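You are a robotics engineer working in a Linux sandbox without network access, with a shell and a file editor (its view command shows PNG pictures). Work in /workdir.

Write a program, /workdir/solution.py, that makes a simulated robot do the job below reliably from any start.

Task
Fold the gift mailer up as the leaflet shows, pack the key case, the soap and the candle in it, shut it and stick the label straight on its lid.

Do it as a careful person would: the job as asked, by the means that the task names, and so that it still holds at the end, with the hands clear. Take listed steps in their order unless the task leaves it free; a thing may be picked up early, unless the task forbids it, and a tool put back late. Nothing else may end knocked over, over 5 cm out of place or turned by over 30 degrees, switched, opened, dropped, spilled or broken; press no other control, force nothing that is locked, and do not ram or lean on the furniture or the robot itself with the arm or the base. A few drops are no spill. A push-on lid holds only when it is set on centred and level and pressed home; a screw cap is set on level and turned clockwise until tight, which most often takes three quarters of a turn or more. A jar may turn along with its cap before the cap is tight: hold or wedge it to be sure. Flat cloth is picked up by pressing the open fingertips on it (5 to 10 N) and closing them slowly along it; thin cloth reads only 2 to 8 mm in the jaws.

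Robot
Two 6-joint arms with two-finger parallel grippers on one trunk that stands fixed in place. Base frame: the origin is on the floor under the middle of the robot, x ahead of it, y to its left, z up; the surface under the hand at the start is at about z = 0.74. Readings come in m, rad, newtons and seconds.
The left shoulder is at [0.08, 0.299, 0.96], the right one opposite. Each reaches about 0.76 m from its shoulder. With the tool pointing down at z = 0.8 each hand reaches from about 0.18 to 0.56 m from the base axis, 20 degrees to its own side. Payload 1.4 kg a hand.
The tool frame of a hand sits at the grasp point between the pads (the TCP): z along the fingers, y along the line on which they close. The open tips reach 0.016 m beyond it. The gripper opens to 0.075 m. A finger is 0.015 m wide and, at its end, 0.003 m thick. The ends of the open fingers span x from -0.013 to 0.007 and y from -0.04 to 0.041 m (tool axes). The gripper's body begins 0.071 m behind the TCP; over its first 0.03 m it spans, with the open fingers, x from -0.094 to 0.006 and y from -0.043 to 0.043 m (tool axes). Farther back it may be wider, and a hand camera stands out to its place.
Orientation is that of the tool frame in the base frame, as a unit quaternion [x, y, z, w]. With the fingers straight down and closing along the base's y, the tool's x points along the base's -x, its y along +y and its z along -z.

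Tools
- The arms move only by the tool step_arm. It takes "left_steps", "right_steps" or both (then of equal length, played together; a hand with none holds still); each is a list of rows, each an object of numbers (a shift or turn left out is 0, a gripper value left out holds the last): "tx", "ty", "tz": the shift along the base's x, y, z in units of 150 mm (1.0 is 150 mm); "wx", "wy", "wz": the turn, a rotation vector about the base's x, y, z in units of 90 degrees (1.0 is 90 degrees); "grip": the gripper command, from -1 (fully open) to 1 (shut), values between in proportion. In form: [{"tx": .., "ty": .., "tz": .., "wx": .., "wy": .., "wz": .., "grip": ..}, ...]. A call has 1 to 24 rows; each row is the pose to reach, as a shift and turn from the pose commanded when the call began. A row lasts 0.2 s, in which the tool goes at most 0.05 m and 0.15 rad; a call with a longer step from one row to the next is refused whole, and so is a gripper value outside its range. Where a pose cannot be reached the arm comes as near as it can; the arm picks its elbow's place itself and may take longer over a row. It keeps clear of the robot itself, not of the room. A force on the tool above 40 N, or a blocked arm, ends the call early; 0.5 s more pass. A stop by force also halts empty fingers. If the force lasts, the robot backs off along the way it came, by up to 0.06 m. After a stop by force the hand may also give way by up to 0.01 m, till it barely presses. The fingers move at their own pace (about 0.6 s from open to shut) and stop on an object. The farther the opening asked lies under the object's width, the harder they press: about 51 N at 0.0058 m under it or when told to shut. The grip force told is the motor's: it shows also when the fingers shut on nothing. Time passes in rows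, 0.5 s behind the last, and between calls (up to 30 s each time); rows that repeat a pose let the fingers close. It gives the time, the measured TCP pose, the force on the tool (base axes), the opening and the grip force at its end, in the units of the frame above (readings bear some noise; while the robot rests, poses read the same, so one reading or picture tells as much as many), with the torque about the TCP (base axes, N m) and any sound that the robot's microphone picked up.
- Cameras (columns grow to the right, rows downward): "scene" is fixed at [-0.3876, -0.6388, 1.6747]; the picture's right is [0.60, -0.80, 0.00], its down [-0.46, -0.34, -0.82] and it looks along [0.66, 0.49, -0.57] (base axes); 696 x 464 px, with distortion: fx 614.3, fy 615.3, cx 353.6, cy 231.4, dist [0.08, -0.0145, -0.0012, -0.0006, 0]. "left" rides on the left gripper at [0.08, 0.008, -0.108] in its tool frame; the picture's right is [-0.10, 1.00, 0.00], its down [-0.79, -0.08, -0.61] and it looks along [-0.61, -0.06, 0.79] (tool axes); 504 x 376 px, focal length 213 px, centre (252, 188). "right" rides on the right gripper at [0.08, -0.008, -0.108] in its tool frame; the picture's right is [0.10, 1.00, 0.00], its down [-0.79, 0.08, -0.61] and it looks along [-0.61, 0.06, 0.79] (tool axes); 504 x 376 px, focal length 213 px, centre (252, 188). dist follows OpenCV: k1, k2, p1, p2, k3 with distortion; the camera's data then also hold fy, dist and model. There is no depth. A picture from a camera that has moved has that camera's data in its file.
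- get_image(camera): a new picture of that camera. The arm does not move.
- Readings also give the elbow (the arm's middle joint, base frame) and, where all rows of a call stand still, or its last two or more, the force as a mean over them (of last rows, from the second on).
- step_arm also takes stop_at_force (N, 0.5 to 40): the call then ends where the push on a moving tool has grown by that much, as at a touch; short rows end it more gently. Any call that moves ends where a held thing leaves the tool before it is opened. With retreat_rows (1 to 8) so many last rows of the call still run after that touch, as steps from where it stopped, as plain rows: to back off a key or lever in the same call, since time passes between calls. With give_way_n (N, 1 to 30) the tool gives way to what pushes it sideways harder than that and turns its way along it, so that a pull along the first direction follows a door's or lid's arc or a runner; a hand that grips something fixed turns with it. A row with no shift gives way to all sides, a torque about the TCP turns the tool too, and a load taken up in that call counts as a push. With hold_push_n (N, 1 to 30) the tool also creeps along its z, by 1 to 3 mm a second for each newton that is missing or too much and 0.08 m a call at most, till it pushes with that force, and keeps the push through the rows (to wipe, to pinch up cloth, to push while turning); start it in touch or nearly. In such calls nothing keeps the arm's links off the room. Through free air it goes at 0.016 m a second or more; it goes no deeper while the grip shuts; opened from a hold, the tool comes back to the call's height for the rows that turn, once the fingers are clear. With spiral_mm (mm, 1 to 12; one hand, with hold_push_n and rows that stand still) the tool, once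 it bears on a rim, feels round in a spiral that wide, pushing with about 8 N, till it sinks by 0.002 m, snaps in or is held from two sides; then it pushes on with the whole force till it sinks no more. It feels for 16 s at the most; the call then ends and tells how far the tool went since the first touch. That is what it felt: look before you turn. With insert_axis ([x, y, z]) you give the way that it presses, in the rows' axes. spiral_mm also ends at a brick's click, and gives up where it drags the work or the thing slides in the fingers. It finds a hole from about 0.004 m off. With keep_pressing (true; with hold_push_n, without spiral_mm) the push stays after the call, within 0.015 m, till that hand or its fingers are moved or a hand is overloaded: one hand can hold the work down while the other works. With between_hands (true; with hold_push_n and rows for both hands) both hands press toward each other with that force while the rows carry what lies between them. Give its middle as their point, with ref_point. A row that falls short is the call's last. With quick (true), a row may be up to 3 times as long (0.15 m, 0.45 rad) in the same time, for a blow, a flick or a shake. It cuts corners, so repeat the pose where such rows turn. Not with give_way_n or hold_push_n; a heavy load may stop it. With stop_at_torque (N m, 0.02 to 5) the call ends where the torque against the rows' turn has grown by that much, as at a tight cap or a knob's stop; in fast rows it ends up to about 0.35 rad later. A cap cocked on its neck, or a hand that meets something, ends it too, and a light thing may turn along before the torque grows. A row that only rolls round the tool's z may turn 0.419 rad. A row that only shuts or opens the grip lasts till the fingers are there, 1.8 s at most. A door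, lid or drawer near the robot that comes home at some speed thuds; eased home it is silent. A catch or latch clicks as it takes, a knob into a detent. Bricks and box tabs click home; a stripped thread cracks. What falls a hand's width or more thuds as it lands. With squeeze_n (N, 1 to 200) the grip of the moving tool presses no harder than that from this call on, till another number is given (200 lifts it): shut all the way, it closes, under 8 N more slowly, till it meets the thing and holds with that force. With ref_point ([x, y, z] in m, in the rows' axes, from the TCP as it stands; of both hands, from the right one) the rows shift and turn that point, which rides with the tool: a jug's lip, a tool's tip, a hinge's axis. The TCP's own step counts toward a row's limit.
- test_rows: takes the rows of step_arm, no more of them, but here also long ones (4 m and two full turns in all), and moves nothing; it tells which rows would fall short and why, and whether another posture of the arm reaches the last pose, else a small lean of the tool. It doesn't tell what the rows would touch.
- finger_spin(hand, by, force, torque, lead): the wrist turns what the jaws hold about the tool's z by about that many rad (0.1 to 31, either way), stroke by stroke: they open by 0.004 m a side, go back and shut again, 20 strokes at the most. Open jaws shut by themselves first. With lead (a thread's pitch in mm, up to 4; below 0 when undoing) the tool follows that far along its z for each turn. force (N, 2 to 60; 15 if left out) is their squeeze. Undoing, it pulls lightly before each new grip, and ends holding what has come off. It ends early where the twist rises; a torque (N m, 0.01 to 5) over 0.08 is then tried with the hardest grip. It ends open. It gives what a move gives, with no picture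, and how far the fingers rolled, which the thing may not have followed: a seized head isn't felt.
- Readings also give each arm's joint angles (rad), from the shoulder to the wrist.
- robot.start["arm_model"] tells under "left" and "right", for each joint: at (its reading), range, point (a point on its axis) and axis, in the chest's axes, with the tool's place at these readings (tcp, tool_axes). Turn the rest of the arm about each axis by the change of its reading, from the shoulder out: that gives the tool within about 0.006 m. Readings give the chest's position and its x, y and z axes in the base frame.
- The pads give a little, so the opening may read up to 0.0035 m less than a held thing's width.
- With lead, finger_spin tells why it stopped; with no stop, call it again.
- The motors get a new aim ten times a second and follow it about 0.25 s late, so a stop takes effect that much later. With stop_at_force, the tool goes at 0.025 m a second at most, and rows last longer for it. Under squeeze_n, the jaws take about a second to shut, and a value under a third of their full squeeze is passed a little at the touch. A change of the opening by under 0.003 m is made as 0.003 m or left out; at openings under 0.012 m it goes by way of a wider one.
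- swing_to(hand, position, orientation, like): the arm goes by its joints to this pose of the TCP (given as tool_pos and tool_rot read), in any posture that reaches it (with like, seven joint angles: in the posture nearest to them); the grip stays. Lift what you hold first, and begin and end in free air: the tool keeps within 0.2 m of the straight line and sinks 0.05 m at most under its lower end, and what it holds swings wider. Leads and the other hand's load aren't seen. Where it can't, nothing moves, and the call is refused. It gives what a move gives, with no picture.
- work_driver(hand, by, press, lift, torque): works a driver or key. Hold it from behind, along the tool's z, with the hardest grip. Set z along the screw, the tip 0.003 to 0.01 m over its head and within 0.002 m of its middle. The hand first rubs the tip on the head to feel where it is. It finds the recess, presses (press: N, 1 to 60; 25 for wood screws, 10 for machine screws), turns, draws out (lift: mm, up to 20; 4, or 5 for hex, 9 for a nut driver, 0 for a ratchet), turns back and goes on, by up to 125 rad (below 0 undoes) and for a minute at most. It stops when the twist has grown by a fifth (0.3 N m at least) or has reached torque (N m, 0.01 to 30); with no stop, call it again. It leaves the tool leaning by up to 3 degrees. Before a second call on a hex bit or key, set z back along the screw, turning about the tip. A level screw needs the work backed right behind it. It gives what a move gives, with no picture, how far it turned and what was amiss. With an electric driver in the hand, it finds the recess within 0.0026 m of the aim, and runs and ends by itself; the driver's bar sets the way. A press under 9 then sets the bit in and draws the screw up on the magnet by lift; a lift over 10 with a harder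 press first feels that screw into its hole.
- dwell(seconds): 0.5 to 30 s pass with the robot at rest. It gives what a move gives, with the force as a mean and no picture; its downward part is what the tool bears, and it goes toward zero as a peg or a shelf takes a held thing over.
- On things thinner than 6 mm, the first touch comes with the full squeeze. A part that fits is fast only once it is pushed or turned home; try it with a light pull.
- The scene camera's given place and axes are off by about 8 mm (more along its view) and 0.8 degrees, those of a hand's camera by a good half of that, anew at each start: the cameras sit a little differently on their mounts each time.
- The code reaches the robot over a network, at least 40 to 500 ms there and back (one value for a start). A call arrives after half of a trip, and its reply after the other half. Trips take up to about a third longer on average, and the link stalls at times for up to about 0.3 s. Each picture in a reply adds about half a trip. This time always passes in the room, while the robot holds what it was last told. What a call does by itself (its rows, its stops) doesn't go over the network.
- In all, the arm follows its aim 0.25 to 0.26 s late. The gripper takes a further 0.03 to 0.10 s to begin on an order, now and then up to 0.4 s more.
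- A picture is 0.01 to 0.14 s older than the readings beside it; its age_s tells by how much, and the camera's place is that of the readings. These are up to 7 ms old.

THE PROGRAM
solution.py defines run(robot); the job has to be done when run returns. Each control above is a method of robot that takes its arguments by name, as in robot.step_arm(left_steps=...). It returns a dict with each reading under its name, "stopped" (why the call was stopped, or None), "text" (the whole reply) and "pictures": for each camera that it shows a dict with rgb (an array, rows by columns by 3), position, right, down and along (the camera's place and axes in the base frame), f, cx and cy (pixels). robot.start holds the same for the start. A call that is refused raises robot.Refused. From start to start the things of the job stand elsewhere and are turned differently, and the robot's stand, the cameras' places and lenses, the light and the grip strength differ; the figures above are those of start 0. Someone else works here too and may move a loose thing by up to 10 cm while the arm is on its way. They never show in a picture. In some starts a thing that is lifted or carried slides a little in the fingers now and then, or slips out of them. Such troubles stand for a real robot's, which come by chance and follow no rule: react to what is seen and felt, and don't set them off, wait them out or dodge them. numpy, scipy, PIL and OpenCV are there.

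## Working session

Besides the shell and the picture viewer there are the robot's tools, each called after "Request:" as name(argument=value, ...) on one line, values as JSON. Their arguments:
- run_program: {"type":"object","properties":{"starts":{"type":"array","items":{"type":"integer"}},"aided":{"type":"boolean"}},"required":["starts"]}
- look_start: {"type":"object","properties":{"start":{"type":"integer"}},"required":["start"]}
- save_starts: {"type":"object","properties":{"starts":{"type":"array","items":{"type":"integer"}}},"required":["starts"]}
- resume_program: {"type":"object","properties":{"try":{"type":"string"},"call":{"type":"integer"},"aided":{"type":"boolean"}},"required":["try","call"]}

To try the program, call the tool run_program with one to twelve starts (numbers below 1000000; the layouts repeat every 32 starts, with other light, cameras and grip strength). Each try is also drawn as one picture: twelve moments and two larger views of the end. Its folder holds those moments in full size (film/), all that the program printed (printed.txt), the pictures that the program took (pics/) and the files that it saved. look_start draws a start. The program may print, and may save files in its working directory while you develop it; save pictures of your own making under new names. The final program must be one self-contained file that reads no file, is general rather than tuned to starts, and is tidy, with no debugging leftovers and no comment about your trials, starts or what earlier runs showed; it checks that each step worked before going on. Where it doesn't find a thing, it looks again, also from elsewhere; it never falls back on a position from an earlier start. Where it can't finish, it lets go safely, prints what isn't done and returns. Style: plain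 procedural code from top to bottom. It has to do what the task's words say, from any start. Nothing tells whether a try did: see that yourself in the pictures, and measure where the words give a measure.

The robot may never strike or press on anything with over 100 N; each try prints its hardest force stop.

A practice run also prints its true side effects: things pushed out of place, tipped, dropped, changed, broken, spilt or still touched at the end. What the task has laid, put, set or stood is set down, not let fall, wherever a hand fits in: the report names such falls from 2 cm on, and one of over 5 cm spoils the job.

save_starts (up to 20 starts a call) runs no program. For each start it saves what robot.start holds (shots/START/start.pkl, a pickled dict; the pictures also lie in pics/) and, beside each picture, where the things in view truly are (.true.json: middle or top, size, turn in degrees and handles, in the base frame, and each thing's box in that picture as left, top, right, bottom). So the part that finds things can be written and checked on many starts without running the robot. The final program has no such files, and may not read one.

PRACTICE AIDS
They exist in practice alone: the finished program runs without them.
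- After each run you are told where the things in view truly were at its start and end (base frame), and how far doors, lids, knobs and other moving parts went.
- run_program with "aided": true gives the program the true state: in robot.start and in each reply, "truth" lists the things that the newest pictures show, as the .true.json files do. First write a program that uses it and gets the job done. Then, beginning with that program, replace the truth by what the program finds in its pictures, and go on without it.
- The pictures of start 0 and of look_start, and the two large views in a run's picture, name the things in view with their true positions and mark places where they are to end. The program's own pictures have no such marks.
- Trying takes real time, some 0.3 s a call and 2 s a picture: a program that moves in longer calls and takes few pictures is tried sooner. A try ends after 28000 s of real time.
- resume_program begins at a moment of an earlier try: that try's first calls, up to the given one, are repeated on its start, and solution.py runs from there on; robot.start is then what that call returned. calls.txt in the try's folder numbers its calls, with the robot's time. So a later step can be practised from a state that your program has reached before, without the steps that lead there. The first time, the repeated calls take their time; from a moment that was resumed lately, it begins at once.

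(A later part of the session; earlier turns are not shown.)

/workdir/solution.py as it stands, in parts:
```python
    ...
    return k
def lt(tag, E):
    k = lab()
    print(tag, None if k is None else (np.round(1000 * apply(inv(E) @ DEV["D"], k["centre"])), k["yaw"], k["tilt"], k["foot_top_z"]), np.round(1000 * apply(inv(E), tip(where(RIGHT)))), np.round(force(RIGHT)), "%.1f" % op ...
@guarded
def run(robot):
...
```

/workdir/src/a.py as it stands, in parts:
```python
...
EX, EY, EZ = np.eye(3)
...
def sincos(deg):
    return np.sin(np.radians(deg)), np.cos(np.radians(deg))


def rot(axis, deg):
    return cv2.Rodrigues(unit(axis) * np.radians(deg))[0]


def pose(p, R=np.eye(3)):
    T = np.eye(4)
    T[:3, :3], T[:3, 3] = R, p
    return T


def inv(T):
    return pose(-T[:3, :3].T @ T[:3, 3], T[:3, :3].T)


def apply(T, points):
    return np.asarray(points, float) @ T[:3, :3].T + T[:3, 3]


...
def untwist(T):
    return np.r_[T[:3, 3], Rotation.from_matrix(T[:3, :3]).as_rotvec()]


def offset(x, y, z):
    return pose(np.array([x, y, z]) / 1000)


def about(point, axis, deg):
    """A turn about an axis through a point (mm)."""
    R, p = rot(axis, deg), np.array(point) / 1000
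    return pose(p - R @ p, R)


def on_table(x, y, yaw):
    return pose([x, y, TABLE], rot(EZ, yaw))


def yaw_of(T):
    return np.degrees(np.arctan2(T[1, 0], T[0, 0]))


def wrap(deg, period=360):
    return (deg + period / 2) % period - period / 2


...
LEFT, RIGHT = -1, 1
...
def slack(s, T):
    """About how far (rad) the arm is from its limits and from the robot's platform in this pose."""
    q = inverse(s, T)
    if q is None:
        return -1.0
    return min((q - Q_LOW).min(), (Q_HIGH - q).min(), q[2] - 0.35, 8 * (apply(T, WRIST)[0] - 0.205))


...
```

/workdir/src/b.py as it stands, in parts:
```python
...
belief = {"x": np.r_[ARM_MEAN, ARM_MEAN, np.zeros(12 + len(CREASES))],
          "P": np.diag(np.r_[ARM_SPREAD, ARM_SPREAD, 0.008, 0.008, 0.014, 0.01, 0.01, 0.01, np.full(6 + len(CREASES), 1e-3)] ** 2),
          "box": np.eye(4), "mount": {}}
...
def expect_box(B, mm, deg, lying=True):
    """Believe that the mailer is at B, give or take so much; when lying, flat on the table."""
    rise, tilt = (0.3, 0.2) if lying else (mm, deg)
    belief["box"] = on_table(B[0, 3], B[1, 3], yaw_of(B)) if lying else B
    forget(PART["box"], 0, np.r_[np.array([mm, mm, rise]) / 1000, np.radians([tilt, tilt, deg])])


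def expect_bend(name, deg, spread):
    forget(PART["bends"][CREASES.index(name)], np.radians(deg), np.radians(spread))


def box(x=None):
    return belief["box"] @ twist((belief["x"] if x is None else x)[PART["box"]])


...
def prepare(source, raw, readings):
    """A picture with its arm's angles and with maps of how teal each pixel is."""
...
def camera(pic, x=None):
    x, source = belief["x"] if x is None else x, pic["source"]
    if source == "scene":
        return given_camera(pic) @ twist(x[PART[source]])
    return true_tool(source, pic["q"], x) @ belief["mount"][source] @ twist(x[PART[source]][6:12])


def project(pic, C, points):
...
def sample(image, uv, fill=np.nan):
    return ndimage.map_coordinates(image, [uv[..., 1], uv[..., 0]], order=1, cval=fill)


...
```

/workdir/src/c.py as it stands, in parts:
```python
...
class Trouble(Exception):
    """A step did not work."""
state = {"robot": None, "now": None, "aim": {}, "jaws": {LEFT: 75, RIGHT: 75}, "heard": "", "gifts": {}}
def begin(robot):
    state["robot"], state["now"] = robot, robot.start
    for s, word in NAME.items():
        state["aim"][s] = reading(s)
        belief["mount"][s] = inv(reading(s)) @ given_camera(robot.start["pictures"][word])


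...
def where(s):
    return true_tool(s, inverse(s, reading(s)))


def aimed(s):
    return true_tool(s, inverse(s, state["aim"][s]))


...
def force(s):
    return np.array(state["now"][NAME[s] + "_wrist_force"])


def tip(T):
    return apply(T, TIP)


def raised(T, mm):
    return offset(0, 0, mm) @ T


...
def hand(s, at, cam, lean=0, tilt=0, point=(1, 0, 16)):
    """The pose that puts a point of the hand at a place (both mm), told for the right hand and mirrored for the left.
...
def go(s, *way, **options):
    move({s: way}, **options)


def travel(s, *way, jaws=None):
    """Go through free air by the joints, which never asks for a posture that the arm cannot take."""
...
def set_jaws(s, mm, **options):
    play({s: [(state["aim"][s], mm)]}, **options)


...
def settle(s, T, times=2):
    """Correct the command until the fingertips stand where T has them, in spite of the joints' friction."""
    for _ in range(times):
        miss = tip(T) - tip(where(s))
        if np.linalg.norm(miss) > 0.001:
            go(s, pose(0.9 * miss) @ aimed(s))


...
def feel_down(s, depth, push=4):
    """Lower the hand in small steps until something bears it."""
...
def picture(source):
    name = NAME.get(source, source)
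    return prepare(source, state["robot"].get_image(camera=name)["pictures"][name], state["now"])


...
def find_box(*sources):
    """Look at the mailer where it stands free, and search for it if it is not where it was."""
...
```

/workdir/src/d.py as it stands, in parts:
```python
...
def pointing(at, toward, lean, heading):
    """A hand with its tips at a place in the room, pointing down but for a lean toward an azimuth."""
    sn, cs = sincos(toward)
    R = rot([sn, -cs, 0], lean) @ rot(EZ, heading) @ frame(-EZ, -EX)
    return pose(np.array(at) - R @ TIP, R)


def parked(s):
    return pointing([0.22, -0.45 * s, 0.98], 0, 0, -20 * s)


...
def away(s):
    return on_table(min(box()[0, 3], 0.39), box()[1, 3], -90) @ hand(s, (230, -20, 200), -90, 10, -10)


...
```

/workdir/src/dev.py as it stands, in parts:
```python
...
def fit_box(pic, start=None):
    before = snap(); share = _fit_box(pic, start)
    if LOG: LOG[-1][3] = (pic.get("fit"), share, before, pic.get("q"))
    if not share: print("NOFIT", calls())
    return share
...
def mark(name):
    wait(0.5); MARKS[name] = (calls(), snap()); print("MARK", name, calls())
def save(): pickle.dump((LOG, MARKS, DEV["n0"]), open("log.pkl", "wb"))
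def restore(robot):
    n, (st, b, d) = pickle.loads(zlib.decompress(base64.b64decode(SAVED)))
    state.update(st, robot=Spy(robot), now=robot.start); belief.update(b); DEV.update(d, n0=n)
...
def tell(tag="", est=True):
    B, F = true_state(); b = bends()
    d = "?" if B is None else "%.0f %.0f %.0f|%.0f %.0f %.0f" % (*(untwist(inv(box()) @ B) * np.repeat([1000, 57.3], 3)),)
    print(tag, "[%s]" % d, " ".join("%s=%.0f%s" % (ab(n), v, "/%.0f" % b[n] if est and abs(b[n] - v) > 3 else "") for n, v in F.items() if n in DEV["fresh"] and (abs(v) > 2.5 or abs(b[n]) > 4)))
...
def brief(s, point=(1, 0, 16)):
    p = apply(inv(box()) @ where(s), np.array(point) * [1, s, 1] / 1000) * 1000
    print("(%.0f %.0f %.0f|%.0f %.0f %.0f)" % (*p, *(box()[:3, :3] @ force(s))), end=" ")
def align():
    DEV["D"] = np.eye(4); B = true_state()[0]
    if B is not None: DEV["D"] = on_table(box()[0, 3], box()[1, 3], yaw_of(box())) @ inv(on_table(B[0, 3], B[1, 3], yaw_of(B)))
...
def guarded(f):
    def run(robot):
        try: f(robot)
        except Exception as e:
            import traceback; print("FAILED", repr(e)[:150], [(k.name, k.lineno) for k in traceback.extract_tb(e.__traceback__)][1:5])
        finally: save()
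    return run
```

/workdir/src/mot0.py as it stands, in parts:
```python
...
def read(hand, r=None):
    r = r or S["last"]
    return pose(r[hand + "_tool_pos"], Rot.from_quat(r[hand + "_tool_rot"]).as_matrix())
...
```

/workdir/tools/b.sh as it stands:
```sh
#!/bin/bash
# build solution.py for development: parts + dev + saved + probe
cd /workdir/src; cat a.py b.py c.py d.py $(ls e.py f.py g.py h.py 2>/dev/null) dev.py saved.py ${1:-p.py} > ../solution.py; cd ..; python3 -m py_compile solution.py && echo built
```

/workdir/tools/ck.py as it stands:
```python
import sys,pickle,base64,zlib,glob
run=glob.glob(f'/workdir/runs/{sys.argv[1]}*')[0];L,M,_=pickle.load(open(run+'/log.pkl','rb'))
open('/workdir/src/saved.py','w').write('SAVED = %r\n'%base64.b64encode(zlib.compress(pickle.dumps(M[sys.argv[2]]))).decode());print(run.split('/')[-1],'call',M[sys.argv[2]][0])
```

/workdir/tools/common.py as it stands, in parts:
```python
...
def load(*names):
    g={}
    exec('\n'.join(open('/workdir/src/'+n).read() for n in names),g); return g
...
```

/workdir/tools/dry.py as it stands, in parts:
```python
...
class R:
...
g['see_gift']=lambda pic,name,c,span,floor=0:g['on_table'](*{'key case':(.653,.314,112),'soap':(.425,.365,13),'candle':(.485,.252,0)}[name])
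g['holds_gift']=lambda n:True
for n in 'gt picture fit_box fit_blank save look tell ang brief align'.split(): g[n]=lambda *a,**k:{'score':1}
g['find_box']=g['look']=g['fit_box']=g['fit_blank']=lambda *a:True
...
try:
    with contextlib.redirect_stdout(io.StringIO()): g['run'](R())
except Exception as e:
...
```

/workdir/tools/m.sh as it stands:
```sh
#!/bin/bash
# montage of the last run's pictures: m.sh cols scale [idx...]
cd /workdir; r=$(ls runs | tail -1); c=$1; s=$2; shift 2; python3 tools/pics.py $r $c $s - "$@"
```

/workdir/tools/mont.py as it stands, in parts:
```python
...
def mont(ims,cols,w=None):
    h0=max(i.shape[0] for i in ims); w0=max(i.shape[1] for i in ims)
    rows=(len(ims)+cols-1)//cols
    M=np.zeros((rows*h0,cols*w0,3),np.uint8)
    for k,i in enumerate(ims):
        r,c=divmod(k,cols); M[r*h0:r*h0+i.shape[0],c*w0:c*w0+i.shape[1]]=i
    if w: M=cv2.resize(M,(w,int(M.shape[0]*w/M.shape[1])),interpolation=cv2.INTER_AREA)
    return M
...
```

View /workdir/tmp/m.png

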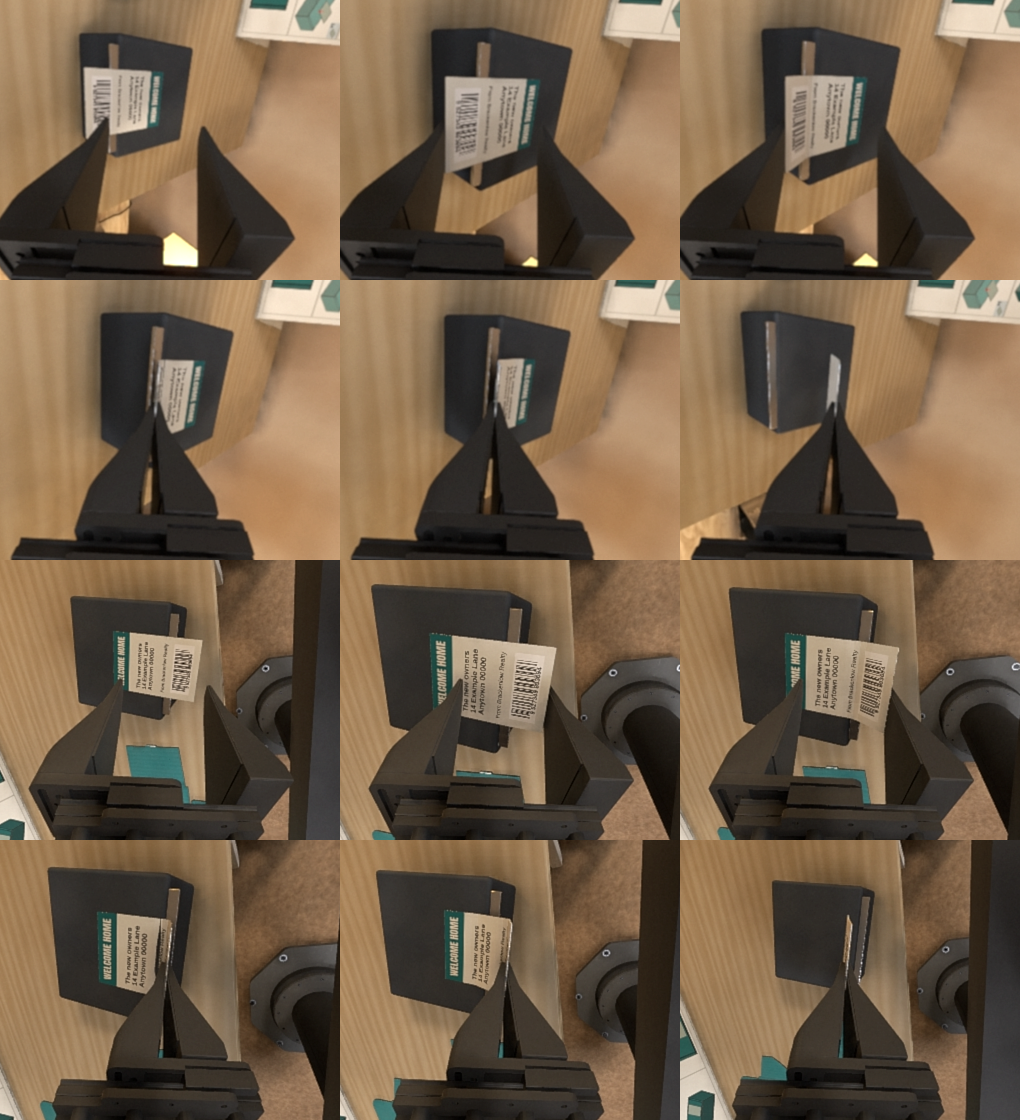

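```bash
cd /workdir; cat tmp/g4.py | head -30; cat > tmp/l2.py <<'E'
import sys; sys.path.insert(0,'/workdir/tools')
from common import *
g=load('a.py','b.py','c.py','d.py','e.py','f.py','g.py');globals().update({k:v for k,v in g.items() if not k.startswith('__')})
ims=[]
for run,ci in (('056_start9',[19,22,26]),('056_start16',[19,22])):
    L,M,n0=pickle.load(open(f'runs/{run}/log.pkl','rb'));st,b,d=M['seen'][1];belief.update(b)
    k=[t for t in d['truth'] if t['name']=='label'][0];T=d['D']@pose(k['centre'],rot(EZ,k['yaw']))
    now=None
    for i,e in enumerate(L):
        if 'right_tool_pos' in e[1]: now=e[1]
        if e[0]=='get_image' and e[2]=='right' and 17<i<27:
            pic=prepare(RIGHT,e[1]['pictures']['right'],now);X,Y=np.meshgrid(np.arange(-80,80,.5),np.arange(120,-60,-.5))
            uv=project(pic,camera(pic),apply(T,np.dstack([X,Y,0*X])/1000))
            im=np.dstack([sample(pic['rgb'][...,c].astype(float),uv,0) for c in (2,1,0)]).clip(0,255).astype('u1').copy()
            cv2.rectangle(im,(100,150),(220,330),(0,0,255),1);cv2.rectangle(im,(40,46),(280,282),(0,255,0),1);ims.append(im)
cv2.imwrite('tmp/m.png',mont(ims,3))
E
python3 tmp/l2.py
```

```text
import sys,time; sys.path.insert(0,'/workdir/tools')
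from common import *
g=load('a.py','b.py','c.py','d.py','g.py','dev.py');globals().update({k:v for k,v in g.items() if not k.startswith('__')})
TH=pickle.load(open('tmp/TH.pkl','rb'));b0=copy.deepcopy(belief)
def rep(p,s,D,c0=(.45,.33),span=.24):
    o=''
    for n in GIFTS:
        G=see_gift(p,n,np.array(c0),span);c=apply(D,TH[s][n]['centre'])
        o+=' | %.2f '%p['score']+('-'*12 if G is None else '%4.0f%4.0f%4.0f'%(*(1000*(G[:2,3]-c[:2])),0 if n=='candle' else wrap(yaw_of(G)-TH[s][n]['yaw']-yaw_of(D),180)))
    return o
for s in range(6):
    L,M,n0=pickle.load(open(f'runs/050_start{s}/log.pkl','rb'));st,b,d=M['survey'][1];belief.update(b);pics=[]
    for e in L:
        if 'left_joint angles' in e[1]: now=e[1]
        if e[0]=='get_image' and e[2] in('left','scene'): pics.append(prepare(LEFT if e[2]=='left' else 'scene',e[1]['pictures'][e[2]],now))
    t=time.time();print(s,rep(pics[-2],s,d['D']),'   ',rep(pics[-1],s,d['D']),'   ',rep(pics[0],s,d['D']),'%.1f'%((time.time()-t)/9))
for s in range(6,32):
    S=pickle.load(open(f'shots/{s}/start.pkl','rb'));belief.update(copy.deepcopy(b0));begin(type('R',(),{'start':S}))
    print(s,rep(prepare(LEFT,S['pictures']['left'],S),s,np.eye(4)))
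```

View /workdir/tmp/m.png

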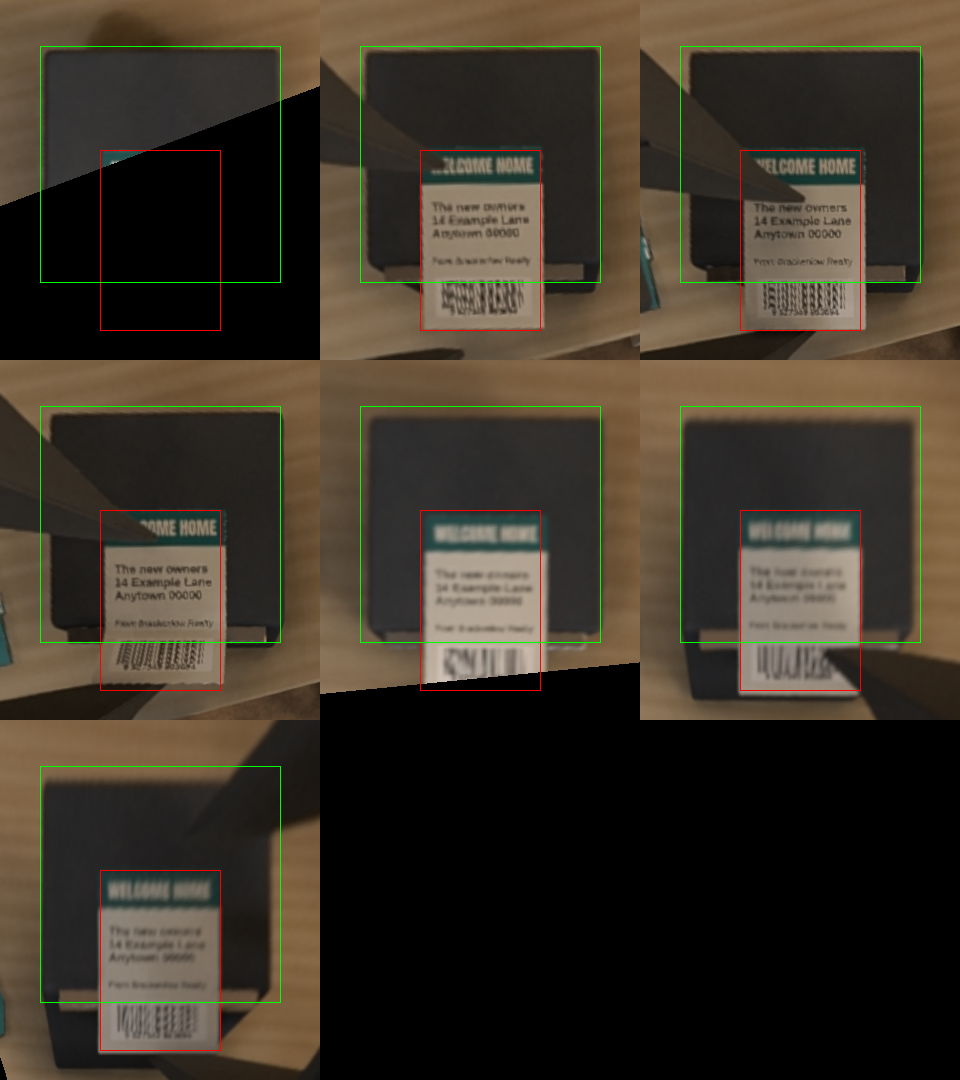

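```bash
cd /workdir
cat > src/h.py <<'E'


# ---------------------------------------------------------------- the label

FEEDER_HEIGHT = 75
LABEL_PLACE = offset(19.5, 0, 71.5)
PINCHED = 13
# How white the label's parts are, as half width, near end, far end (mm) and share: paper, address, bar code, heading.
LABEL_PRINT = ((30, -45, 27.5, 1), (25, -2, 20, 0.8), (22, -38, -20, 0.6), (26, 32, 41, 0.4))


def see_label(pic, L, span, turn):
    """The pose of the label in the plane of L, within span (mm) and turn (degrees) of it, or None."""
    paper, C = cv2.GaussianBlur(pic["rgb"][..., ::2].min(2).astype(np.float32), (0, 0), 0.7), camera(pic)
    for cell, span, turns in ((2.5, span, np.arange(-turn, turn + 1, 5)), (0.7, 4, np.arange(-4, 4.1, 0.8))):
        n, m = int(55 / cell), int(span / cell)
        x, y = cell * np.mgrid[-n:n + 1, -n:n + 1]
        looks, scores = np.zeros(x.shape, np.float32), []
        for half, near, far, white in LABEL_PRINT:
            looks += np.clip(0.5 + np.min([half - abs(x), y - near, far - y], 0) / (cell + 1), 0, 1) * (white - looks)
        x, y = cell / 1000 * np.mgrid[-n - m:n + m + 1, -n - m:n + m + 1]
        for deg in turns:
            seen = sample(paper, project(pic, C, apply(L @ about((0, 0, 0), EZ, deg), np.dstack([x, y, 0 * x]))), np.median(paper))
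            scores.append(cv2.matchTemplate(seen + 0.5 * np.sin(1e3 * x).astype(np.float32), looks, cv2.TM_CCOEFF_NORMED))
        k, i, j = np.unravel_index(np.argmax(scores), np.shape(scores))
        L = L @ about((0, 0, 0), EZ, turns[k]) @ offset(cell * (i - m), cell * (j - m), 0)
    pic["score"] = np.max(scores)  #D
    return L if np.max(scores) > 0.7 else None
E
cat > tmp/l3.py <<'E'
import sys,time; sys.path.insert(0,'/workdir/tools')
from common import *
g=load('a.py','b.py','c.py','d.py','g.py','h.py','dev.py');globals().update({k:v for k,v in g.items() if not k.startswith('__')})
TH=pickle.load(open('tmp/TH.pkl','rb'));b0=copy.deepcopy(belief)
def rep(p,s,D):
    G=see_label(p,raised(on_table(.42,-.33,-90),75),230,45);c=apply(D,TH[s]['label']['centre'])
    return ' | %.2f '%p['score']+('-'*12 if G is None else '%4.0f%4.0f%5.1f'%(*(1000*(G[:2,3]-c[:2])),wrap(yaw_of(G)-TH[s]['label']['yaw']-yaw_of(D))))
for run,s,mk in [(f'050_start{s}',s,'survey') for s in range(6)]+[('056_start9',9,'seen'),('056_start16',16,'seen')]:
    L,M,n0=pickle.load(open(f'runs/{run}/log.pkl','rb'));st,b,d=M[mk][1];belief.update(b);pics=[]
    for i,e in enumerate(L):
        if 'left_joint angles' in e[1]: now=e[1]
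        if e[0]=='get_image' and e[2] in('right','scene') and (i<3 or 18<i<28): pics.append(prepare(RIGHT if e[2]=='right' else 'scene',e[1]['pictures'][e[2]],now))
    t=time.time();print(s,*[p['source']=='scene' and 's'+rep(p,s,d['D']) or rep(p,s,d['D']) for p in pics],'%.1f'%((time.time()-t)/len(pics)))
for s in range(6,32):
    S=pickle.load(open(f'shots/{s}/start.pkl','rb'));belief.update(copy.deepcopy(b0));begin(type('R',(),{'start':S}))
    print(s,rep(prepare('scene',S['pictures']['scene'],S),s,np.eye(4)),end='\n'*(s%4==1))
E
python3 tmp/l3.py
```

```text
0 s | 0.64 ------------  | 0.95    4   0 -0.1  | 0.94    6   2 -0.1  | 0.53 ------------ 0.4
1 s | 0.78    3  -1  1.7  | 0.94   -2  -1 -0.1  | 0.62 ------------  | 0.55 ------------ 0.7
2 s | 0.93    9   3 -0.6  | 0.91   11   0 -0.4  | 0.66 ------------  | 0.55 ------------ 0.3
3 s | 0.91    1   0 -1.5  | 0.68 ------------  | 0.75    1  -1 -0.7  | 0.55 ------------ 0.4
4 s | 0.93    0  -1 -0.5  | 0.73    9 -14 42.9  | 0.69 ------------  | 0.55 ------------ 0.4
5 s | 0.93    1   1 -0.3  | 0.65 ------------  | 0.69 ------------  | 0.50 ------------ 0.3
9 s | 0.61 ------------  | 0.88    1  -1  0.9  | 0.79   -0  -2  0.1  | 0.81   -0  -3 -0.7 0.3
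16 s | 0.61 ------------  | 0.89   -2   1 -0.5  | 0.91   -2   1 -0.5  | 0.87    8   1  1.1 0.3
6  | 0.93    7 -11 -0.67  | 0.91  -18   7 -0.28  | 0.94  -16  -6 -1.29  | 0.61 ------------
10  | 0.95    6   4 -0.411  | 0.87    6 -18  0.412  | 0.77   15 -23 -2.013  | 0.61 ------------
14  | 0.94    6   9  0.215  | 0.62 ------------16  | 0.94   12  -2  0.017  | 0.93    3 -12  0.8
18  | 0.58 ------------19  | 0.62 ------------20  | 0.91  -13  10 -0.621  | 0.90   -3   7 -0.8
22  | 0.73  -11 267 -1.823  | 0.60 ------------24  | 0.64 ------------25  | 0.64 ------------
26  | 0.83    8 -10 -1.427  | 0.85    3   6 -1.028  | 0.67 ------------29  | 0.57 ------------
30  | 0.95    2  -4 -0.431  | 0.90   19 -18 -1.2
```

```bash
cd /workdir; cat > tmp/l4.py <<'E'
import sys; sys.path.insert(0,'/workdir/tools')
from body import *
TH=pickle.load(open('tmp/TH.pkl','rb'))
def J(L,y,z,gap,slope,side,lean): return L @ hand(RIGHT, (0, y - 45, z), 90 - 90 * side, lean, side * (90 - slope), (1, side * gap / 2, 16))
def ok(L,slope,side,lean,pts): return min(slack(RIGHT,J(L,*p,slope,side,lean)) for p in pts)>0.1
SL=range(30,91,10)
for name,B in (('front',on_table(.355,.01,-91)),('back',on_table(.355,.01,89)),('front.40',on_table(.40,-.02,-91))):
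  for side in (1,-1):
    print(name,side,{lean:[s for s in SL if ok(B@offset(19.5*(1 if name!='back' else -1),0,72),s,side,lean,[(13,3,0),(45,80,0),(-10,10,40)])] for lean in (-30,-15,0,15,30)})
for s in range(32):
    L=TH[s]['label'];L=pose(L['centre'],rot(EZ,L['yaw']))
    o=f'{s:2d} '
    for side in (1,-1):
        for lean in (-30,-15,0,15,30):
            r=[k for k in SL if ok(L,k,side,lean,[(-12,-12,50),(13,0,0),(20,90,0)])];o+=' %5s'%('%d-%d'%(r[0],r[-1]) if r else '.')
        o+='  |'
    print(o)
E
python3 tmp/l4.py
```

```text
front 1 {-30: [], -15: [60, 70], 0: [60, 70, 80, 90], 15: [60, 70, 80, 90], 30: [60, 70, 80, 90]}
front -1 {-30: [], -15: [], 0: [], 15: [], 30: []}
back 1 {-30: [], -15: [], 0: [], 15: [], 30: []}
back -1 {-30: [], -15: [], 0: [90], 15: [80, 90], 30: [60, 70, 80, 90]}
front.40 1 {-30: [30, 40, 50], -15: [40, 50, 60, 70, 80], 0: [40, 50, 60, 70, 80, 90], 15: [50, 60, 70, 80, 90], 30: [40, 50, 60, 70, 80, 90]}
front.40 -1 {-30: [40], -15: [], 0: [], 15: [], 30: []}
 0  30-30     .     .     .     .  | 30-40 30-70 30-90 30-90 30-90  |
 1  50-90 60-90 70-90 80-90 90-90  |     . 90-90 90-90 90-90     .  |
 2  30-70 30-70 30-80 30-80 30-90  | 30-90 30-90 30-80 30-80     .  |
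 3  30-30     .     .     .     .  |     . 30-70 30-90 30-90 30-90  |
 4  30-50 30-70 30-90 30-90 30-90  | 30-40     .     .     .     .  |
 5  30-90 30-90 30-90 30-90 30-80  | 30-80 30-90 30-90 30-90 30-90  |
 6  50-90 60-90 70-90 80-90 90-90  |     .     .     .     .     .  |
 7  30-80 30-90 30-90 40-90 50-90  | 60-90 60-90     .     .     .  |
 8  30-80 30-90 30-90 30-90 50-90  | 40-90 50-90 90-90     .     .  |
 9  60-90 70-90 80-90 80-90 90-90  | 90-90 90-90 90-90 80-90 80-90  |
10  30-90 30-90 30-90 30-90 30-90  | 30-90 30-90 30-90 30-90 30-90  |
11  30-50 30-70 30-80 30-90 30-90  | 30-90 30-90     .     .     .  |
12  30-70 30-80 30-90 30-90 30-90  | 30-90 30-90 30-90     .     .  |
13  30-90 30-90 30-90 50-90 50-90  | 50-90 50-90 50-90     .     .  |
14  30-90 30-90     .     .     .  | 30-70 30-80 30-90 30-90 30-90  |
15  30-60 30-80 30-90 30-90 30-90  | 40-50     .     .     .     .  |
16  40-90 50-90 50-90 50-90     .  | 30-90 50-90 50-90 50-90 50-90  |
17  30-90 30-90 40-90 40-90 30-90  | 30-90 30-90 40-90 40-90 30-90  |
18  30-90 30-90 30-90 30-30     .  | 30-70 30-80 30-80 30-90 30-90  |
19  40-90 40-90 90-90     .     .  | 30-70 30-90 30-90 30-90 40-90  |
20  30-90 30-90 50-90 50-90 50-90  | 50-90 60-90 50-90 50-90 90-90  |
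21  30-90 30-90 30-90 90-90     .  | 30-80 30-90 30-90 30-90 30-90  |
22  30-90 30-90 30-90 30-90 90-90  | 30-90 30-90 30-90 30-90 30-90  |
23  30-90 40-90 50-90 40-90 90-90  | 30-90 30-90 40-90 50-90 50-90  |
24  90-90     .     .     .     .  | 30-70 30-90 40-90 50-90 60-90  |
25  90-90 90-90 90-90 90-90 90-90  | 90-90 90-90 90-90 90-90     .  |
26  30-90 30-90 30-90 90-90     .  | 30-80 30-90 30-90 30-90 30-90  |
27  30-90 30-90 30-90 30-80 30-80  | 30-80 30-80 30-90 30-90 30-90  |
28  30-70 30-90 30-90 30-90 50-90  | 60-90     .     .     .     .  |
29  40-90 30-90     .     .     .  | 30-70 30-80 30-90 30-90 30-90  |
30  30-90 40-90 40-90     .     .  | 30-80 30-90 30-90 30-90 40-90  |
31  30-30     .     .     .     .  | 30-30 30-60 30-80 30-90 30-90  |
```

```bash
cd /workdir; python3 - <<'E'
s=open('src/h.py').read()
s=s.replace('def see_label(pic, L, span, turn):','def see_label(pic, L, span, turn, least=0.65):').replace('> 0.7 else','> least else').replace('PINCHED = 13','PINCHED = 16')
s+='''

def find_label():
    """Look for the label on its feeder, from more and more places."""
    for view in (None, (0.45, -0.3, 5, 75), (0.45, -0.36, 5, -75), (0.33, -0.33, -10, 0), (0.52, -0.33, 15, 0)):
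        if view:
            travel(RIGHT, pointing((*view[:2], 0.98), 0, *view[2:]), jaws=75)
        L = see_label(picture(RIGHT if view else "scene"), raised(on_table(0.42, -0.33, -90), FEEDER_HEIGHT), 240, 50, 0.8)
        if L is not None:
            state["label"] = L
            return
    raise Trouble("the label is not to be seen")


def label_jaws(L, y, z, gap, slope, side, lean):
    """The right hand with its pads sloping down toward the label, and its lower fingertip y mm from the label's near end."""
    return L @ hand(RIGHT, (0, y - 45, z), 90 - 90 * side, lean, side * (90 - slope), (1, side * gap / 2, 16)), gap


def label_way(slope, side, lean):
    """The hand's way to a view of the label, under its free end, up into a pinch and off the feeder."""
    (sn, cs), gap = sincos(slope), min(75, 22 / sincos(slope)[1])
    way = [label_jaws(state["label"], *step, slope, side, lean) for step in (
        (25, 50, 75), (-8, 25, gap), (-6, -11 * sn - 2, gap), (11 * cs, -11 * sn - 2, gap), (15, 3, gap), (17, 5, 0), (25, 45, 0), (35, 95, 0))]
    return [(way[0][0] @ offset(-40, 0, 0), 75)] + way[1:]


def take_label():
    """Pinch the end of the label that stands out from its feeder, and peel it off.  Gives how the hand is turned to it."""
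    find_label()
    options = [(slope, side, lean) for slope in (55, 45, 65, 72, 77) for side in (1, -1) for lean in (0, 15, -15)]
    stance = max(options, key=lambda o: min(0.12, *[slack(RIGHT, T) for T, _ in label_way(*o)]) - abs(o[2]) / 500)
    print(stance)  #D
    travel(RIGHT, label_way(*stance)[0][0], jaws=75)
    L = see_label(picture(RIGHT), state["label"], 30, 10)
    print(L is not None and np.round(1000 * untwist(inv(state["label"]) @ L)))  #D
    state["label"] = L
    _, above, before, under, up, pinch, *off = label_way(*stance)
    go(RIGHT, above, before, step=12)
    settle(RIGHT, before[0])
    go(RIGHT, under, up, step=3)
    lt("up", L)  #D
    go(RIGHT, pinch, step=1.6)
    set_jaws(RIGHT, 0)
    lt("pinch", L)  #D
    go(RIGHT, *off, step=6)
    lt("off", L)  #D
    return stance[1:]


def turn_box():
    """Push the shut mailer out and round, so that it faces the right arm."""
    def push(y, z):
        return B @ hand(RIGHT, (40, y, z), 0, 10, 20)
    B = box()
    travel(RIGHT, push(-75, 110), jaws=0)
    go(RIGHT, push(-68, 30), step=20)
    go(RIGHT, push(40, 30), step=8)
    go(RIGHT, push(20, 30), push(10, 120))
    expect_box(B @ offset(-10, 70, 0) @ about((0, 0, 0), EZ, 35), 20, 15)
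    travel(RIGHT, parked(RIGHT))
    travel(LEFT, over_label())
    find_box("scene", LEFT)
    tell("turned")  #D


def over_label():
    return box() @ hand(LEFT, (-35, 35, 150), 0, 22)


def hanging(T, side, lean):
    """The plane of a label that droops from the pads of a hand at T."""
    return T @ inv(label_jaws(np.eye(4), PINCHED, 0, 0, 0, side, lean)[0]) @ about((0, PINCHED - 45, 0), -EX, 7)


def stick_label(side, lean):
    slope, free = 30, 90 - PINCHED
    place, error = box() @ LABEL_PLACE, np.eye(4)

    def at(chord, z=0, back=0, gap=0):
        sn, cs = sincos(chord)
        return label_jaws(place @ inv(error), 90 - free * cs - back, free * sn + z, gap, slope, side, lean)
    travel(RIGHT, at(37, 90)[0])
    go(RIGHT, at(37, 12))
    settle(RIGHT, at(37, 12)[0])
    pic = picture(LEFT)
    fit_box(pic)
    place, L = box() @ LABEL_PLACE, hanging(where(RIGHT), side, lean)
    lt("hover", place); print("plane", np.round(1000 * apply(inv(place), L[:3, 3]), 1))  #D
    seen = see_label(pic, L, 15, 10, 0.5)
    print(pic["score"], seen is not None and np.round(untwist(inv(L) @ seen) * np.repeat([1000, 57.3], 3), 1)); mark("hover")  #D
    error = inv(L) @ seen
    go(RIGHT, at(37, 6))
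    settle(RIGHT, at(37, 6)[0])
    for chord in (37, 30, 22, 14, 6, 3):
        go(RIGHT, at(chord), step=3)
        lt("lay", place)  #D
    picture(LEFT); mark("laid")  #D

    def finger(y, z):
        return place @ hand(LEFT, (0, y, z), 0, 30)
    go(LEFT, (finger(30, 30), 0))
    for y in (30, 10):
        go(LEFT, finger(y, 8), finger(y, 3), step=10)
        feel_down(LEFT, 12)
        lt("pressed", place); brief(LEFT)  #D
        if y == 30:
            go(LEFT, finger(y, 8))
    go(RIGHT, at(3, 0, 0, 12), step=2)
    for back in (5, 10, 15, 20, 25, 35):
        go(RIGHT, at(3, 0, back, 12), step=2)
        lt("draw", place)  #D
        if back in (10, 20, 35): picture(RIGHT)  #D
    go(LEFT, finger(10, 20), (over_label(), 75))
    picture(LEFT)  #D
    lt("end", place)  #D
'''
open('src/h.py','w').write(s)
s=open('src/dev.py').read()
s+='''def lt(tag, E):
    k = {k["name"]: k for k in DEV.get("truth", [])}.get("label")
    print(tag, k and (np.round(1000 * apply(inv(E) @ DEV["D"], k["centre"])), round(wrap(k["yaw"] + yaw_of(DEV["D"]) - yaw_of(E))), k["tilt"], k["foot_top_z"]), np.round(1000 * apply(inv(E), tip(where(RIGHT)))), np.round(force(RIGHT)))
'''
open('src/dev.py','w').write(s)
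E
cat > src/p.py <<'E'
@guarded
def run(robot):
    restore(robot)
    for n, v in (("lid", 89), ("tuck", 90), ("left wing", 90), ("right wing", 90), ("left top", 90)): expect_bend(n, v, 1)
    travel(LEFT, parked(LEFT))
    turn_box(); align(); mark("turned")
    stance = take_label(); mark("held")
    stick_label(*stance)
E
python3 tools/ck.py 054 shut; tools/b.sh; python3 - <<'E'
s=open('/workdir/tools/dry.py').read()
s=s.replace("g['holds_gift']=","LAB=[float(v) for v in os.environ.get('LAB','0.29,-0.354,-105').split(',')];g['see_label']=lambda pic,L,span,*a:g['raised'](g['on_table'](*LAB),75) if span>100 else L\ng['holds_gift']=").replace("'gt picture","'lt gt picture").replace("    with contextlib.redirect_stdout(io.StringIO()): g['run'](R())","    with contextlib.redirect_stdout(io.StringIO()): g['run'].inner(R())")
open('/workdir/tools/dry.py','w').write(s)
s=open('/workdir/src/dev.py').read()
s=s.replace("        finally: save()\n","        finally: save()\n    run.inner = f\n")
open('/workdir/src/dev.py','w').write(s)
E
tools/b.sh; BOX=4 python3 tools/dry.py;  LAB=0.5,-0.338,-56 BOX=4 python3 tools/dry.py
```

```text
054_start9 call 346
built
built
line 1415 hands (0, 'f-/tip+')    | travel(RIGHT, at(37, 90)[0])
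line 1416 hands (0, 'f-/tip+')    | go(RIGHT, at(37, 12))
line 1425 hands (23, 'tip-/tip-')    | go(RIGHT, at(37, 6))
line 1441 hands (24, 'rail/f-')    | go(RIGHT, at(3, 0, 0, 12), step=2)
dry done
line 1415 hands (0, 'f-/tip+')    | travel(RIGHT, at(37, 90)[0])
line 1416 hands (0, 'f-/tip-')    | go(RIGHT, at(37, 12))
line 1425 hands (23, 'tip-/tip+')    | go(RIGHT, at(37, 6))
dry done
```

```bash
cd /workdir; sed -i 's/hand(LEFT, (-35, 35, 150), 0, 22)/hand(LEFT, (-35, 60, 150), 0, 22)/; s/travel(RIGHT, at(37, 90)\[0\])/travel(RIGHT, at(37, 50, 40)[0])/' src/h.py; tools/b.sh; BOX=4 python3 tools/dry.py;  LAB=0.5,-0.338,-56 BOX=4 python3 tools/dry.py; LAB=0.269,-0.258,-89 python3 tools/dry.py
```

```text
built
line 1441 hands (24, 'rail/f-')    | go(RIGHT, at(3, 0, 0, 12), step=2)
dry done
dry done
line 1371 1 slack 0.07 row 5/9 wrist x=0.213    | go(RIGHT, above, before, step=12)
line 1375 1 slack -0.03 row 22/22 wrist x=0.201    | go(RIGHT, pinch, step=1.6)
line 1376 1 slack -0.03 row 1/1 wrist x=0.201    | set_jaws(RIGHT, 0)
line 1378 1 slack -0.02 row 1/16 wrist x=0.202    | go(RIGHT, *off, step=6)
dry done
```

Request:
resume_program(try="054_start9", call=346, aided=true)

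```text
start 9: the program ran to its end; ended at 603 s after 3 calls; force stops 1, the hardest at 49 N; side effects: gift box front is still touched; picture: runs/057_start9/film.png
truly, at the start (base frame, m): gift mailer middle [0.353, 0.012, 0.741], turned -91.0 degrees; key case middle [0.653, 0.314, 0.748], turned 112.0 degrees; gift mailer inside top [0.357, 0.012, 0.743], turned -91.0 degrees; soap middle [0.425, 0.365, 0.748], turned 13.0 degrees; candle middle [0.485, 0.252, 0.749], turned -59.0 degrees; label middle [0.29, -0.354, 0.815], turned -105.0 degrees; label feeder middle [0.327, -0.364, 0.777], turned -105.0 degrees; gift mailer left inner wall middle [0.359, 0.21, 0.741], turned to -0.0 degrees (shut 90.0, open 0.0); gift mailer left wall top middle [0.358, 0.173, 0.741], turned to -0.0 degrees (shut 90.0, open 0.0); gift mailer left outer wall middle [0.357, 0.135, 0.741], turned to -0.0 degrees (shut 90.0, open 0.0); gift mailer left front ear middle [0.272, 0.122, 0.741], turned to -0.0 degrees (shut 90.0, open 0.0); gift mailer left back ear middle [0.441, 0.118, 0.741], turned to 0.0 degrees (shut 90.0, open 0.0); gift mailer front wall middle [0.268, 0.014, 0.741], turned to 0.0 degrees (shut 90.0, open 0.0); gift mailer left lid wing middle [0.526, 0.11, 0.741], turned to 0.0 degrees (shut 90.0, open 0.0); gift mailer back wall middle [0.44, 0.01, 0.741], turned to -0.0 degrees (shut 90.0, open 0.0); gift mailer right inner wall middle [0.348, -0.186, 0.741], turned to -0.0 degrees (shut 90.0, open 0.0)
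truly, at the end (base frame, m): gift mailer middle [0.357, 0.042, 0.741], turned -94.0 degrees; key case middle [0.357, 0.031, 0.768], turned 87.0 degrees; gift mailer inside top [0.361, 0.041, 0.743], turned -94.0 degrees; soap middle [0.358, 0.039, 0.751], turned -94.0 degrees; candle middle [0.358, 0.041, 0.786], turned -143.0 degrees; label middle [0.29, -0.354, 0.815], turned -105.0 degrees; gift mailer right front ear middle [0.322, -0.041, 0.774], turned to 89.5 degrees (shut 90.0, open 0.0); gift mailer right wall top middle [0.351, -0.043, 0.811], turned to 89.7 degrees (shut 90.0, open 0.0); gift mailer right lid wing middle [0.355, -0.03, 0.786], turned to 103.1 degrees (shut 90.0, open 0.0); gift mailer right inner wall middle [0.351, -0.039, 0.777], turned to 89.7 degrees (shut 90.0, open 0.0); gift mailer right outer wall middle [0.351, -0.047, 0.776], turned to 89.6 degrees (shut 90.0, open 0.0); gift mailer tuck flap middle [0.309, 0.045, 0.779], turned to 89.2 degrees (shut 90.0, open 0.0); gift mailer front wall middle [0.306, 0.046, 0.776], turned to 90.1 degrees (shut 90.0, open 0.0); gift mailer lid middle [0.359, 0.042, 0.81], turned to 90.4 degrees (shut 90.0, open 0.0); gift mailer back wall middle [0.409, 0.038, 0.776], turned to 89.6 degrees (shut 90.0, open 0.0); gift mailer left lid wing middle [0.365, 0.113, 0.786], turned to 102.5 degrees (shut 90.0, open 0.0)
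truly, parts that move: gift mailer left inner wall turns from 90 (shut) to 0 (open) degrees: -0 at the start, -0 to 97.4 on the way, 97.4 at the end; gift mailer left wall top turns from 90 (shut) to 0 (open) degrees: -0 at the start, -0 to 82.8 on the way, 81.9 at the end; gift mailer left outer wall turns from 90 (shut) to 0 (open) degrees: -0 at the start, -0 to -0 on the way, -0 at the end; gift mailer left front ear turns from 90 (shut) to 0 (open) degrees: -0 at the start, -0 to 89.5 on the way, 89.5 at the end; gift mailer left back ear turns from 90 (shut) to 0 (open) degrees: 0 at the start, 0 to 89.5 on the way, 89.5 at the end; gift mailer front wall turns from 90 (shut) to 0 (open) degrees: 0 at the start, 0 to 90.1 on the way, 90.1 at the end; gift mailer left lid wing turns from 90 (shut) to 0 (open) degrees: 0 at the start, 0 to 103 on the way, 102.5 at the end; gift mailer back wall turns from 90 (shut) to 0 (open) degrees: -0 at the start, -0 to 91.1 on the way, 89.6 at the end
STOP 349 stopped in row 5 (right hand): the force on the tool passed 
FAILED Trouble('stopped in row 5 (right hand): the force on the tool passed its limit at 49 N (the readings are from after the stop); the commanded pose is n [('run', 1531), ('turn_box', 1389), ('go', 634), ('move', 630)]
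```

```bash
cd /workdir; python3 - <<'E'
s=open('src/p.py').read()
s=s.replace("    travel(LEFT, parked(LEFT))\n","    travel(LEFT, parked(LEFT)); travel(RIGHT, raised(aimed(RIGHT), 70), away(RIGHT)); find_box('scene', RIGHT); tell('closed')\n")
open('src/p.py','w').write(s)
E
tools/b.sh; FING=1 BOX=4 python3 tools/dry.py
```

```text
built
line 1390 1f-/front=0 1f+/front=0 1f-/lid=0 1f-/tuck=0 1f+/tuck=0 1f+/lid=0    | go(RIGHT, push(40, 30), step=8)
line 1391 1f-/lid=0 1f+/lid=0    | go(RIGHT, push(20, 30), push(10, 120))
line 1437 -1f-/lid=2 -1f+/lid=2    | feel_down(LEFT, 12)
line 1437 -1f-/lid=0 -1f+/lid=0    | feel_down(LEFT, 12)
line 1437 -1f-/lid=0 -1f+/lid=0    | feel_down(LEFT, 12)
line 1437 -1f-/lid=2 -1f+/lid=2    | feel_down(LEFT, 12)
line 1437 -1f-/lid=0 -1f+/lid=0    | feel_down(LEFT, 12)
line 1437 -1f-/lid=0 -1f+/lid=0    | feel_down(LEFT, 12)
line 1441 hands (24, 'rail/f-')    | go(RIGHT, at(3, 0, 0, 12), step=2)
dry done
```

Request:
resume_program(try="054_start9", call=346, aided=true)

```text
start 9: the program ran to its end; ended at 691 s after 60 calls; force stops 0; side effects: none; picture: runs/058_start9/film.png
truly, at the start (base frame, m): gift mailer middle [0.353, 0.012, 0.741], turned -91.0 degrees; key case middle [0.653, 0.314, 0.748], turned 112.0 degrees; gift mailer inside top [0.357, 0.012, 0.743], turned -91.0 degrees; soap middle [0.425, 0.365, 0.748], turned 13.0 degrees; candle middle [0.485, 0.252, 0.749], turned -59.0 degrees; label middle [0.29, -0.354, 0.815], turned -105.0 degrees; label feeder middle [0.327, -0.364, 0.777], turned -105.0 degrees; gift mailer left inner wall middle [0.359, 0.21, 0.741], turned to -0.0 degrees (shut 90.0, open 0.0); gift mailer left wall top middle [0.358, 0.173, 0.741], turned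 to -0.0 degrees (shut 90.0, open 0.0); gift mailer left outer wall middle [0.357, 0.135, 0.741], turned to -0.0 degrees (shut 90.0, open 0.0); gift mailer left front ear middle [0.272, 0.122, 0.741], turned to -0.0 degrees (shut 90.0, open 0.0); gift mailer left back ear middle [0.441, 0.118, 0.741], turned to 0.0 degrees (shut 90.0, open 0.0); gift mailer front wall middle [0.268, 0.014, 0.741], turned to 0.0 degrees (shut 90.0, open 0.0); gift mailer left lid wing middle [0.526, 0.11, 0.741], turned to 0.0 degrees (shut 90.0, open 0.0); gift mailer back wall middle [0.44, 0.01, 0.741], turned to -0.0 degrees (shut 90.0, open 0.0); gift mailer right inner wall middle [0.348, -0.186, 0.741], turned to -0.0 degrees (shut 90.0, open 0.0)
truly, at the end (base frame, m): gift mailer middle [0.43, 0.027, 0.741], turned -69.0 degrees; label middle [0.437, 0.003, 0.811], turned -67.0 degrees; gift mailer front wall middle [0.382, 0.008, 0.776], turned to 89.3 degrees (shut 90.0, open 0.0); gift mailer tuck flap middle [0.384, 0.009, 0.775], turned to 88.1 degrees (shut 90.0, open 0.0); gift mailer lid middle [0.43, 0.027, 0.808], turned to 91.5 degrees (shut 90.0, open 0.0); gift mailer right front ear middle [0.434, -0.063, 0.775], turned to 89.5 degrees (shut 90.0, open 0.0); gift mailer right wall top middle [0.461, -0.053, 0.81], turned to 91.0 degrees (shut 90.0, open 0.0); gift mailer right lid wing middle [0.458, -0.039, 0.784], turned to 103.0 degrees (shut 90.0, open 0.0); gift mailer right inner wall middle [0.46, -0.049, 0.777], turned to 88.4 degrees (shut 90.0, open 0.0); gift mailer right outer wall middle [0.462, -0.056, 0.776], turned to 89.6 degrees (shut 90.0, open 0.0); gift mailer back wall middle [0.477, 0.045, 0.776], turned to 91.0 degrees (shut 90.0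, open 0.0); gift mailer left wall top middle [0.399, 0.106, 0.811], turned to 81.9 degrees (shut 90.0, open 0.0); gift mailer left inner wall middle [0.4, 0.102, 0.778], turned to 97.5 degrees (shut 90.0, open 0.0); gift mailer left outer wall middle [0.398, 0.109, 0.776], turned to 89.7 degrees (shut 90.0, open 0.0); leaflet middle [0.814, -0.09, 0.873], turned -90.0 degrees; label feeder middle [0.327, -0.364, 0.777], turned -105.0 degrees
truly, parts that move: gift mailer left inner wall turns from 90 (shut) to 0 (open) degrees: -0 at the start, -0 to 97.5 on the way, 97.5 at the end; gift mailer left wall top turns from 90 (shut) to 0 (open) degrees: -0 at the start, -0 to 81.9 on the way, 81.9 at the end; gift mailer left outer wall turns from 90 (shut) to 0 (open) degrees: -0 at the start, -0 to 89.7 on the way, 89.7 at the end; gift mailer left front ear turns from 90 (shut) to 0 (open) degrees: -0 at the start, -0 to -0 on the way, -0 at the end; gift mailer left back ear turns from 90 (shut) to 0 (open) degrees: 0 at the start, 0 to 0 on the way, 0 at the end; gift mailer front wall turns from 90 (shut) to 0 (open) degrees: 0 at the start, 0 to 89.4 on the way, 89.3 at the end; gift mailer left lid wing turns from 90 (shut) to 0 (open) degrees: 0 at the start, 0 to 102.6 on the way, 102.5 at the end; gift mailer back wall turns from 90 (shut) to 0 (open) degrees: -0 at the start, -0 to 91.1 on the way, 91 at the end
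closed [?] li=97/91 lo=90 lt=82/90 ri=88 ro=90 rt=91 fr=89 ba=91 lw=103/90 li=89 tu=91 rw=103/90
turned [?] li=97/92 lo=90 lt=82/90 ri=88 ro=90 rt=91 fr=89 ba=91 li=89 tu=90 rw=103/90
MARK turned 359
(72, 1, 0)
[-1.  1.  0.  0.  0. 14.]
up (array([-3., -2.,  9.]), -1, 0, [0.815, 0.832]) [-0. -0. 11.] [-3.  2.  2.]
pinch (array([-3., -4., 15.]), 0, 1, [0.815, 0.845]) [ -0. -27.   6.] [ 2. -1.  0.]
off (array([ -4., -11.,  75.]), 0, 74, [0.847, 0.934]) [ -1. -11.  96.] [-1.  1. -3.]
MARK held 373
hover (array([-6., -1., 43.]), -1, 38, [0.827, 0.88]) [  0. -15.  57.] [-1. -1.  0.]
plane [ 0.2  7.9 39.3]
0.6352034 [ -1.4 -10.7   0.   -0.   -0.   -0.8]
MARK hover 378
lay (array([-6., 10., 32.]), 0, 38, [0.816, 0.87]) [ 0. -4. 46.] [-1. -2.  0.]
lay (array([-6.,  7., 26.]), 0, 34, [0.812, 0.861]) [ 0. -8. 38.] [2. 1. 0.]
lay (array([-6.,  4., 21.]), 0, 26, [0.812, 0.852]) [ -0. -14.  29.] [ 0. -0.  1.]
lay (array([-5.,  4., 15.]), 0, 17, [0.812, 0.841]) [  1. -16.  17.] [-0. -0.  1.]
lay (array([-6.,  2., 11.]), 0, 4, [0.812, 0.831]) [  1. -18.   8.] [-0.  0.  0.]
lay (array([-6.,  2.,  9.]), 0, 2, [0.812, 0.828]) [ -0. -18.   4.] [ 0. -0.  3.]
MARK laid 388
pressed (array([-6.,  2.,  8.]), 0, 1, [0.812, 0.827]) [ -0. -18.   4.] [ 0. -1.  1.]
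(19 30 76|0 -1 6) pressed (array([-6.,  2.,  8.]), 0, 1, [0.811, 0.826]) [ -1. -19.   3.] [2. 1. 0.]
(18 9 75|0 1 7) draw (array([-5.,  1.,  5.]), 0, 3, [0.809, 0.823]) [ -0. -19.   7.] [ 2.  1. -2.]
draw (array([-6., -0.,  4.]), 0, 3, [0.809, 0.82]) [  1. -26.   7.] [ 2.  1. -1.]
draw (array([-6., -0.,  3.]), 0, 3, [0.809, 0.819]) [  1. -31.   8.] [ 1.  1. -2.]
draw (array([-6., -0.,  2.]), 0, 3, [0.809, 0.817]) [  1. -34.   8.] [ 1.  0. -2.]
draw (array([-6., -0.,  0.]), 0, 3, [0.808, 0.813]) [  2. -39.   7.] [ 1.  0. -0.]
draw (array([-6., -0.,  0.]), 0, 3, [0.808, 0.813]) [  2. -49.   7.] [ 1.  1. -1.]
end (array([-6., -0.,  0.]), 0, 3, [0.808, 0.813]) [  2. -49.   7.] [ 1.  1. -1.]
```

```bash
cd /workdir; tools/m.sh 3 0.75
```

```text
14 pictures
```

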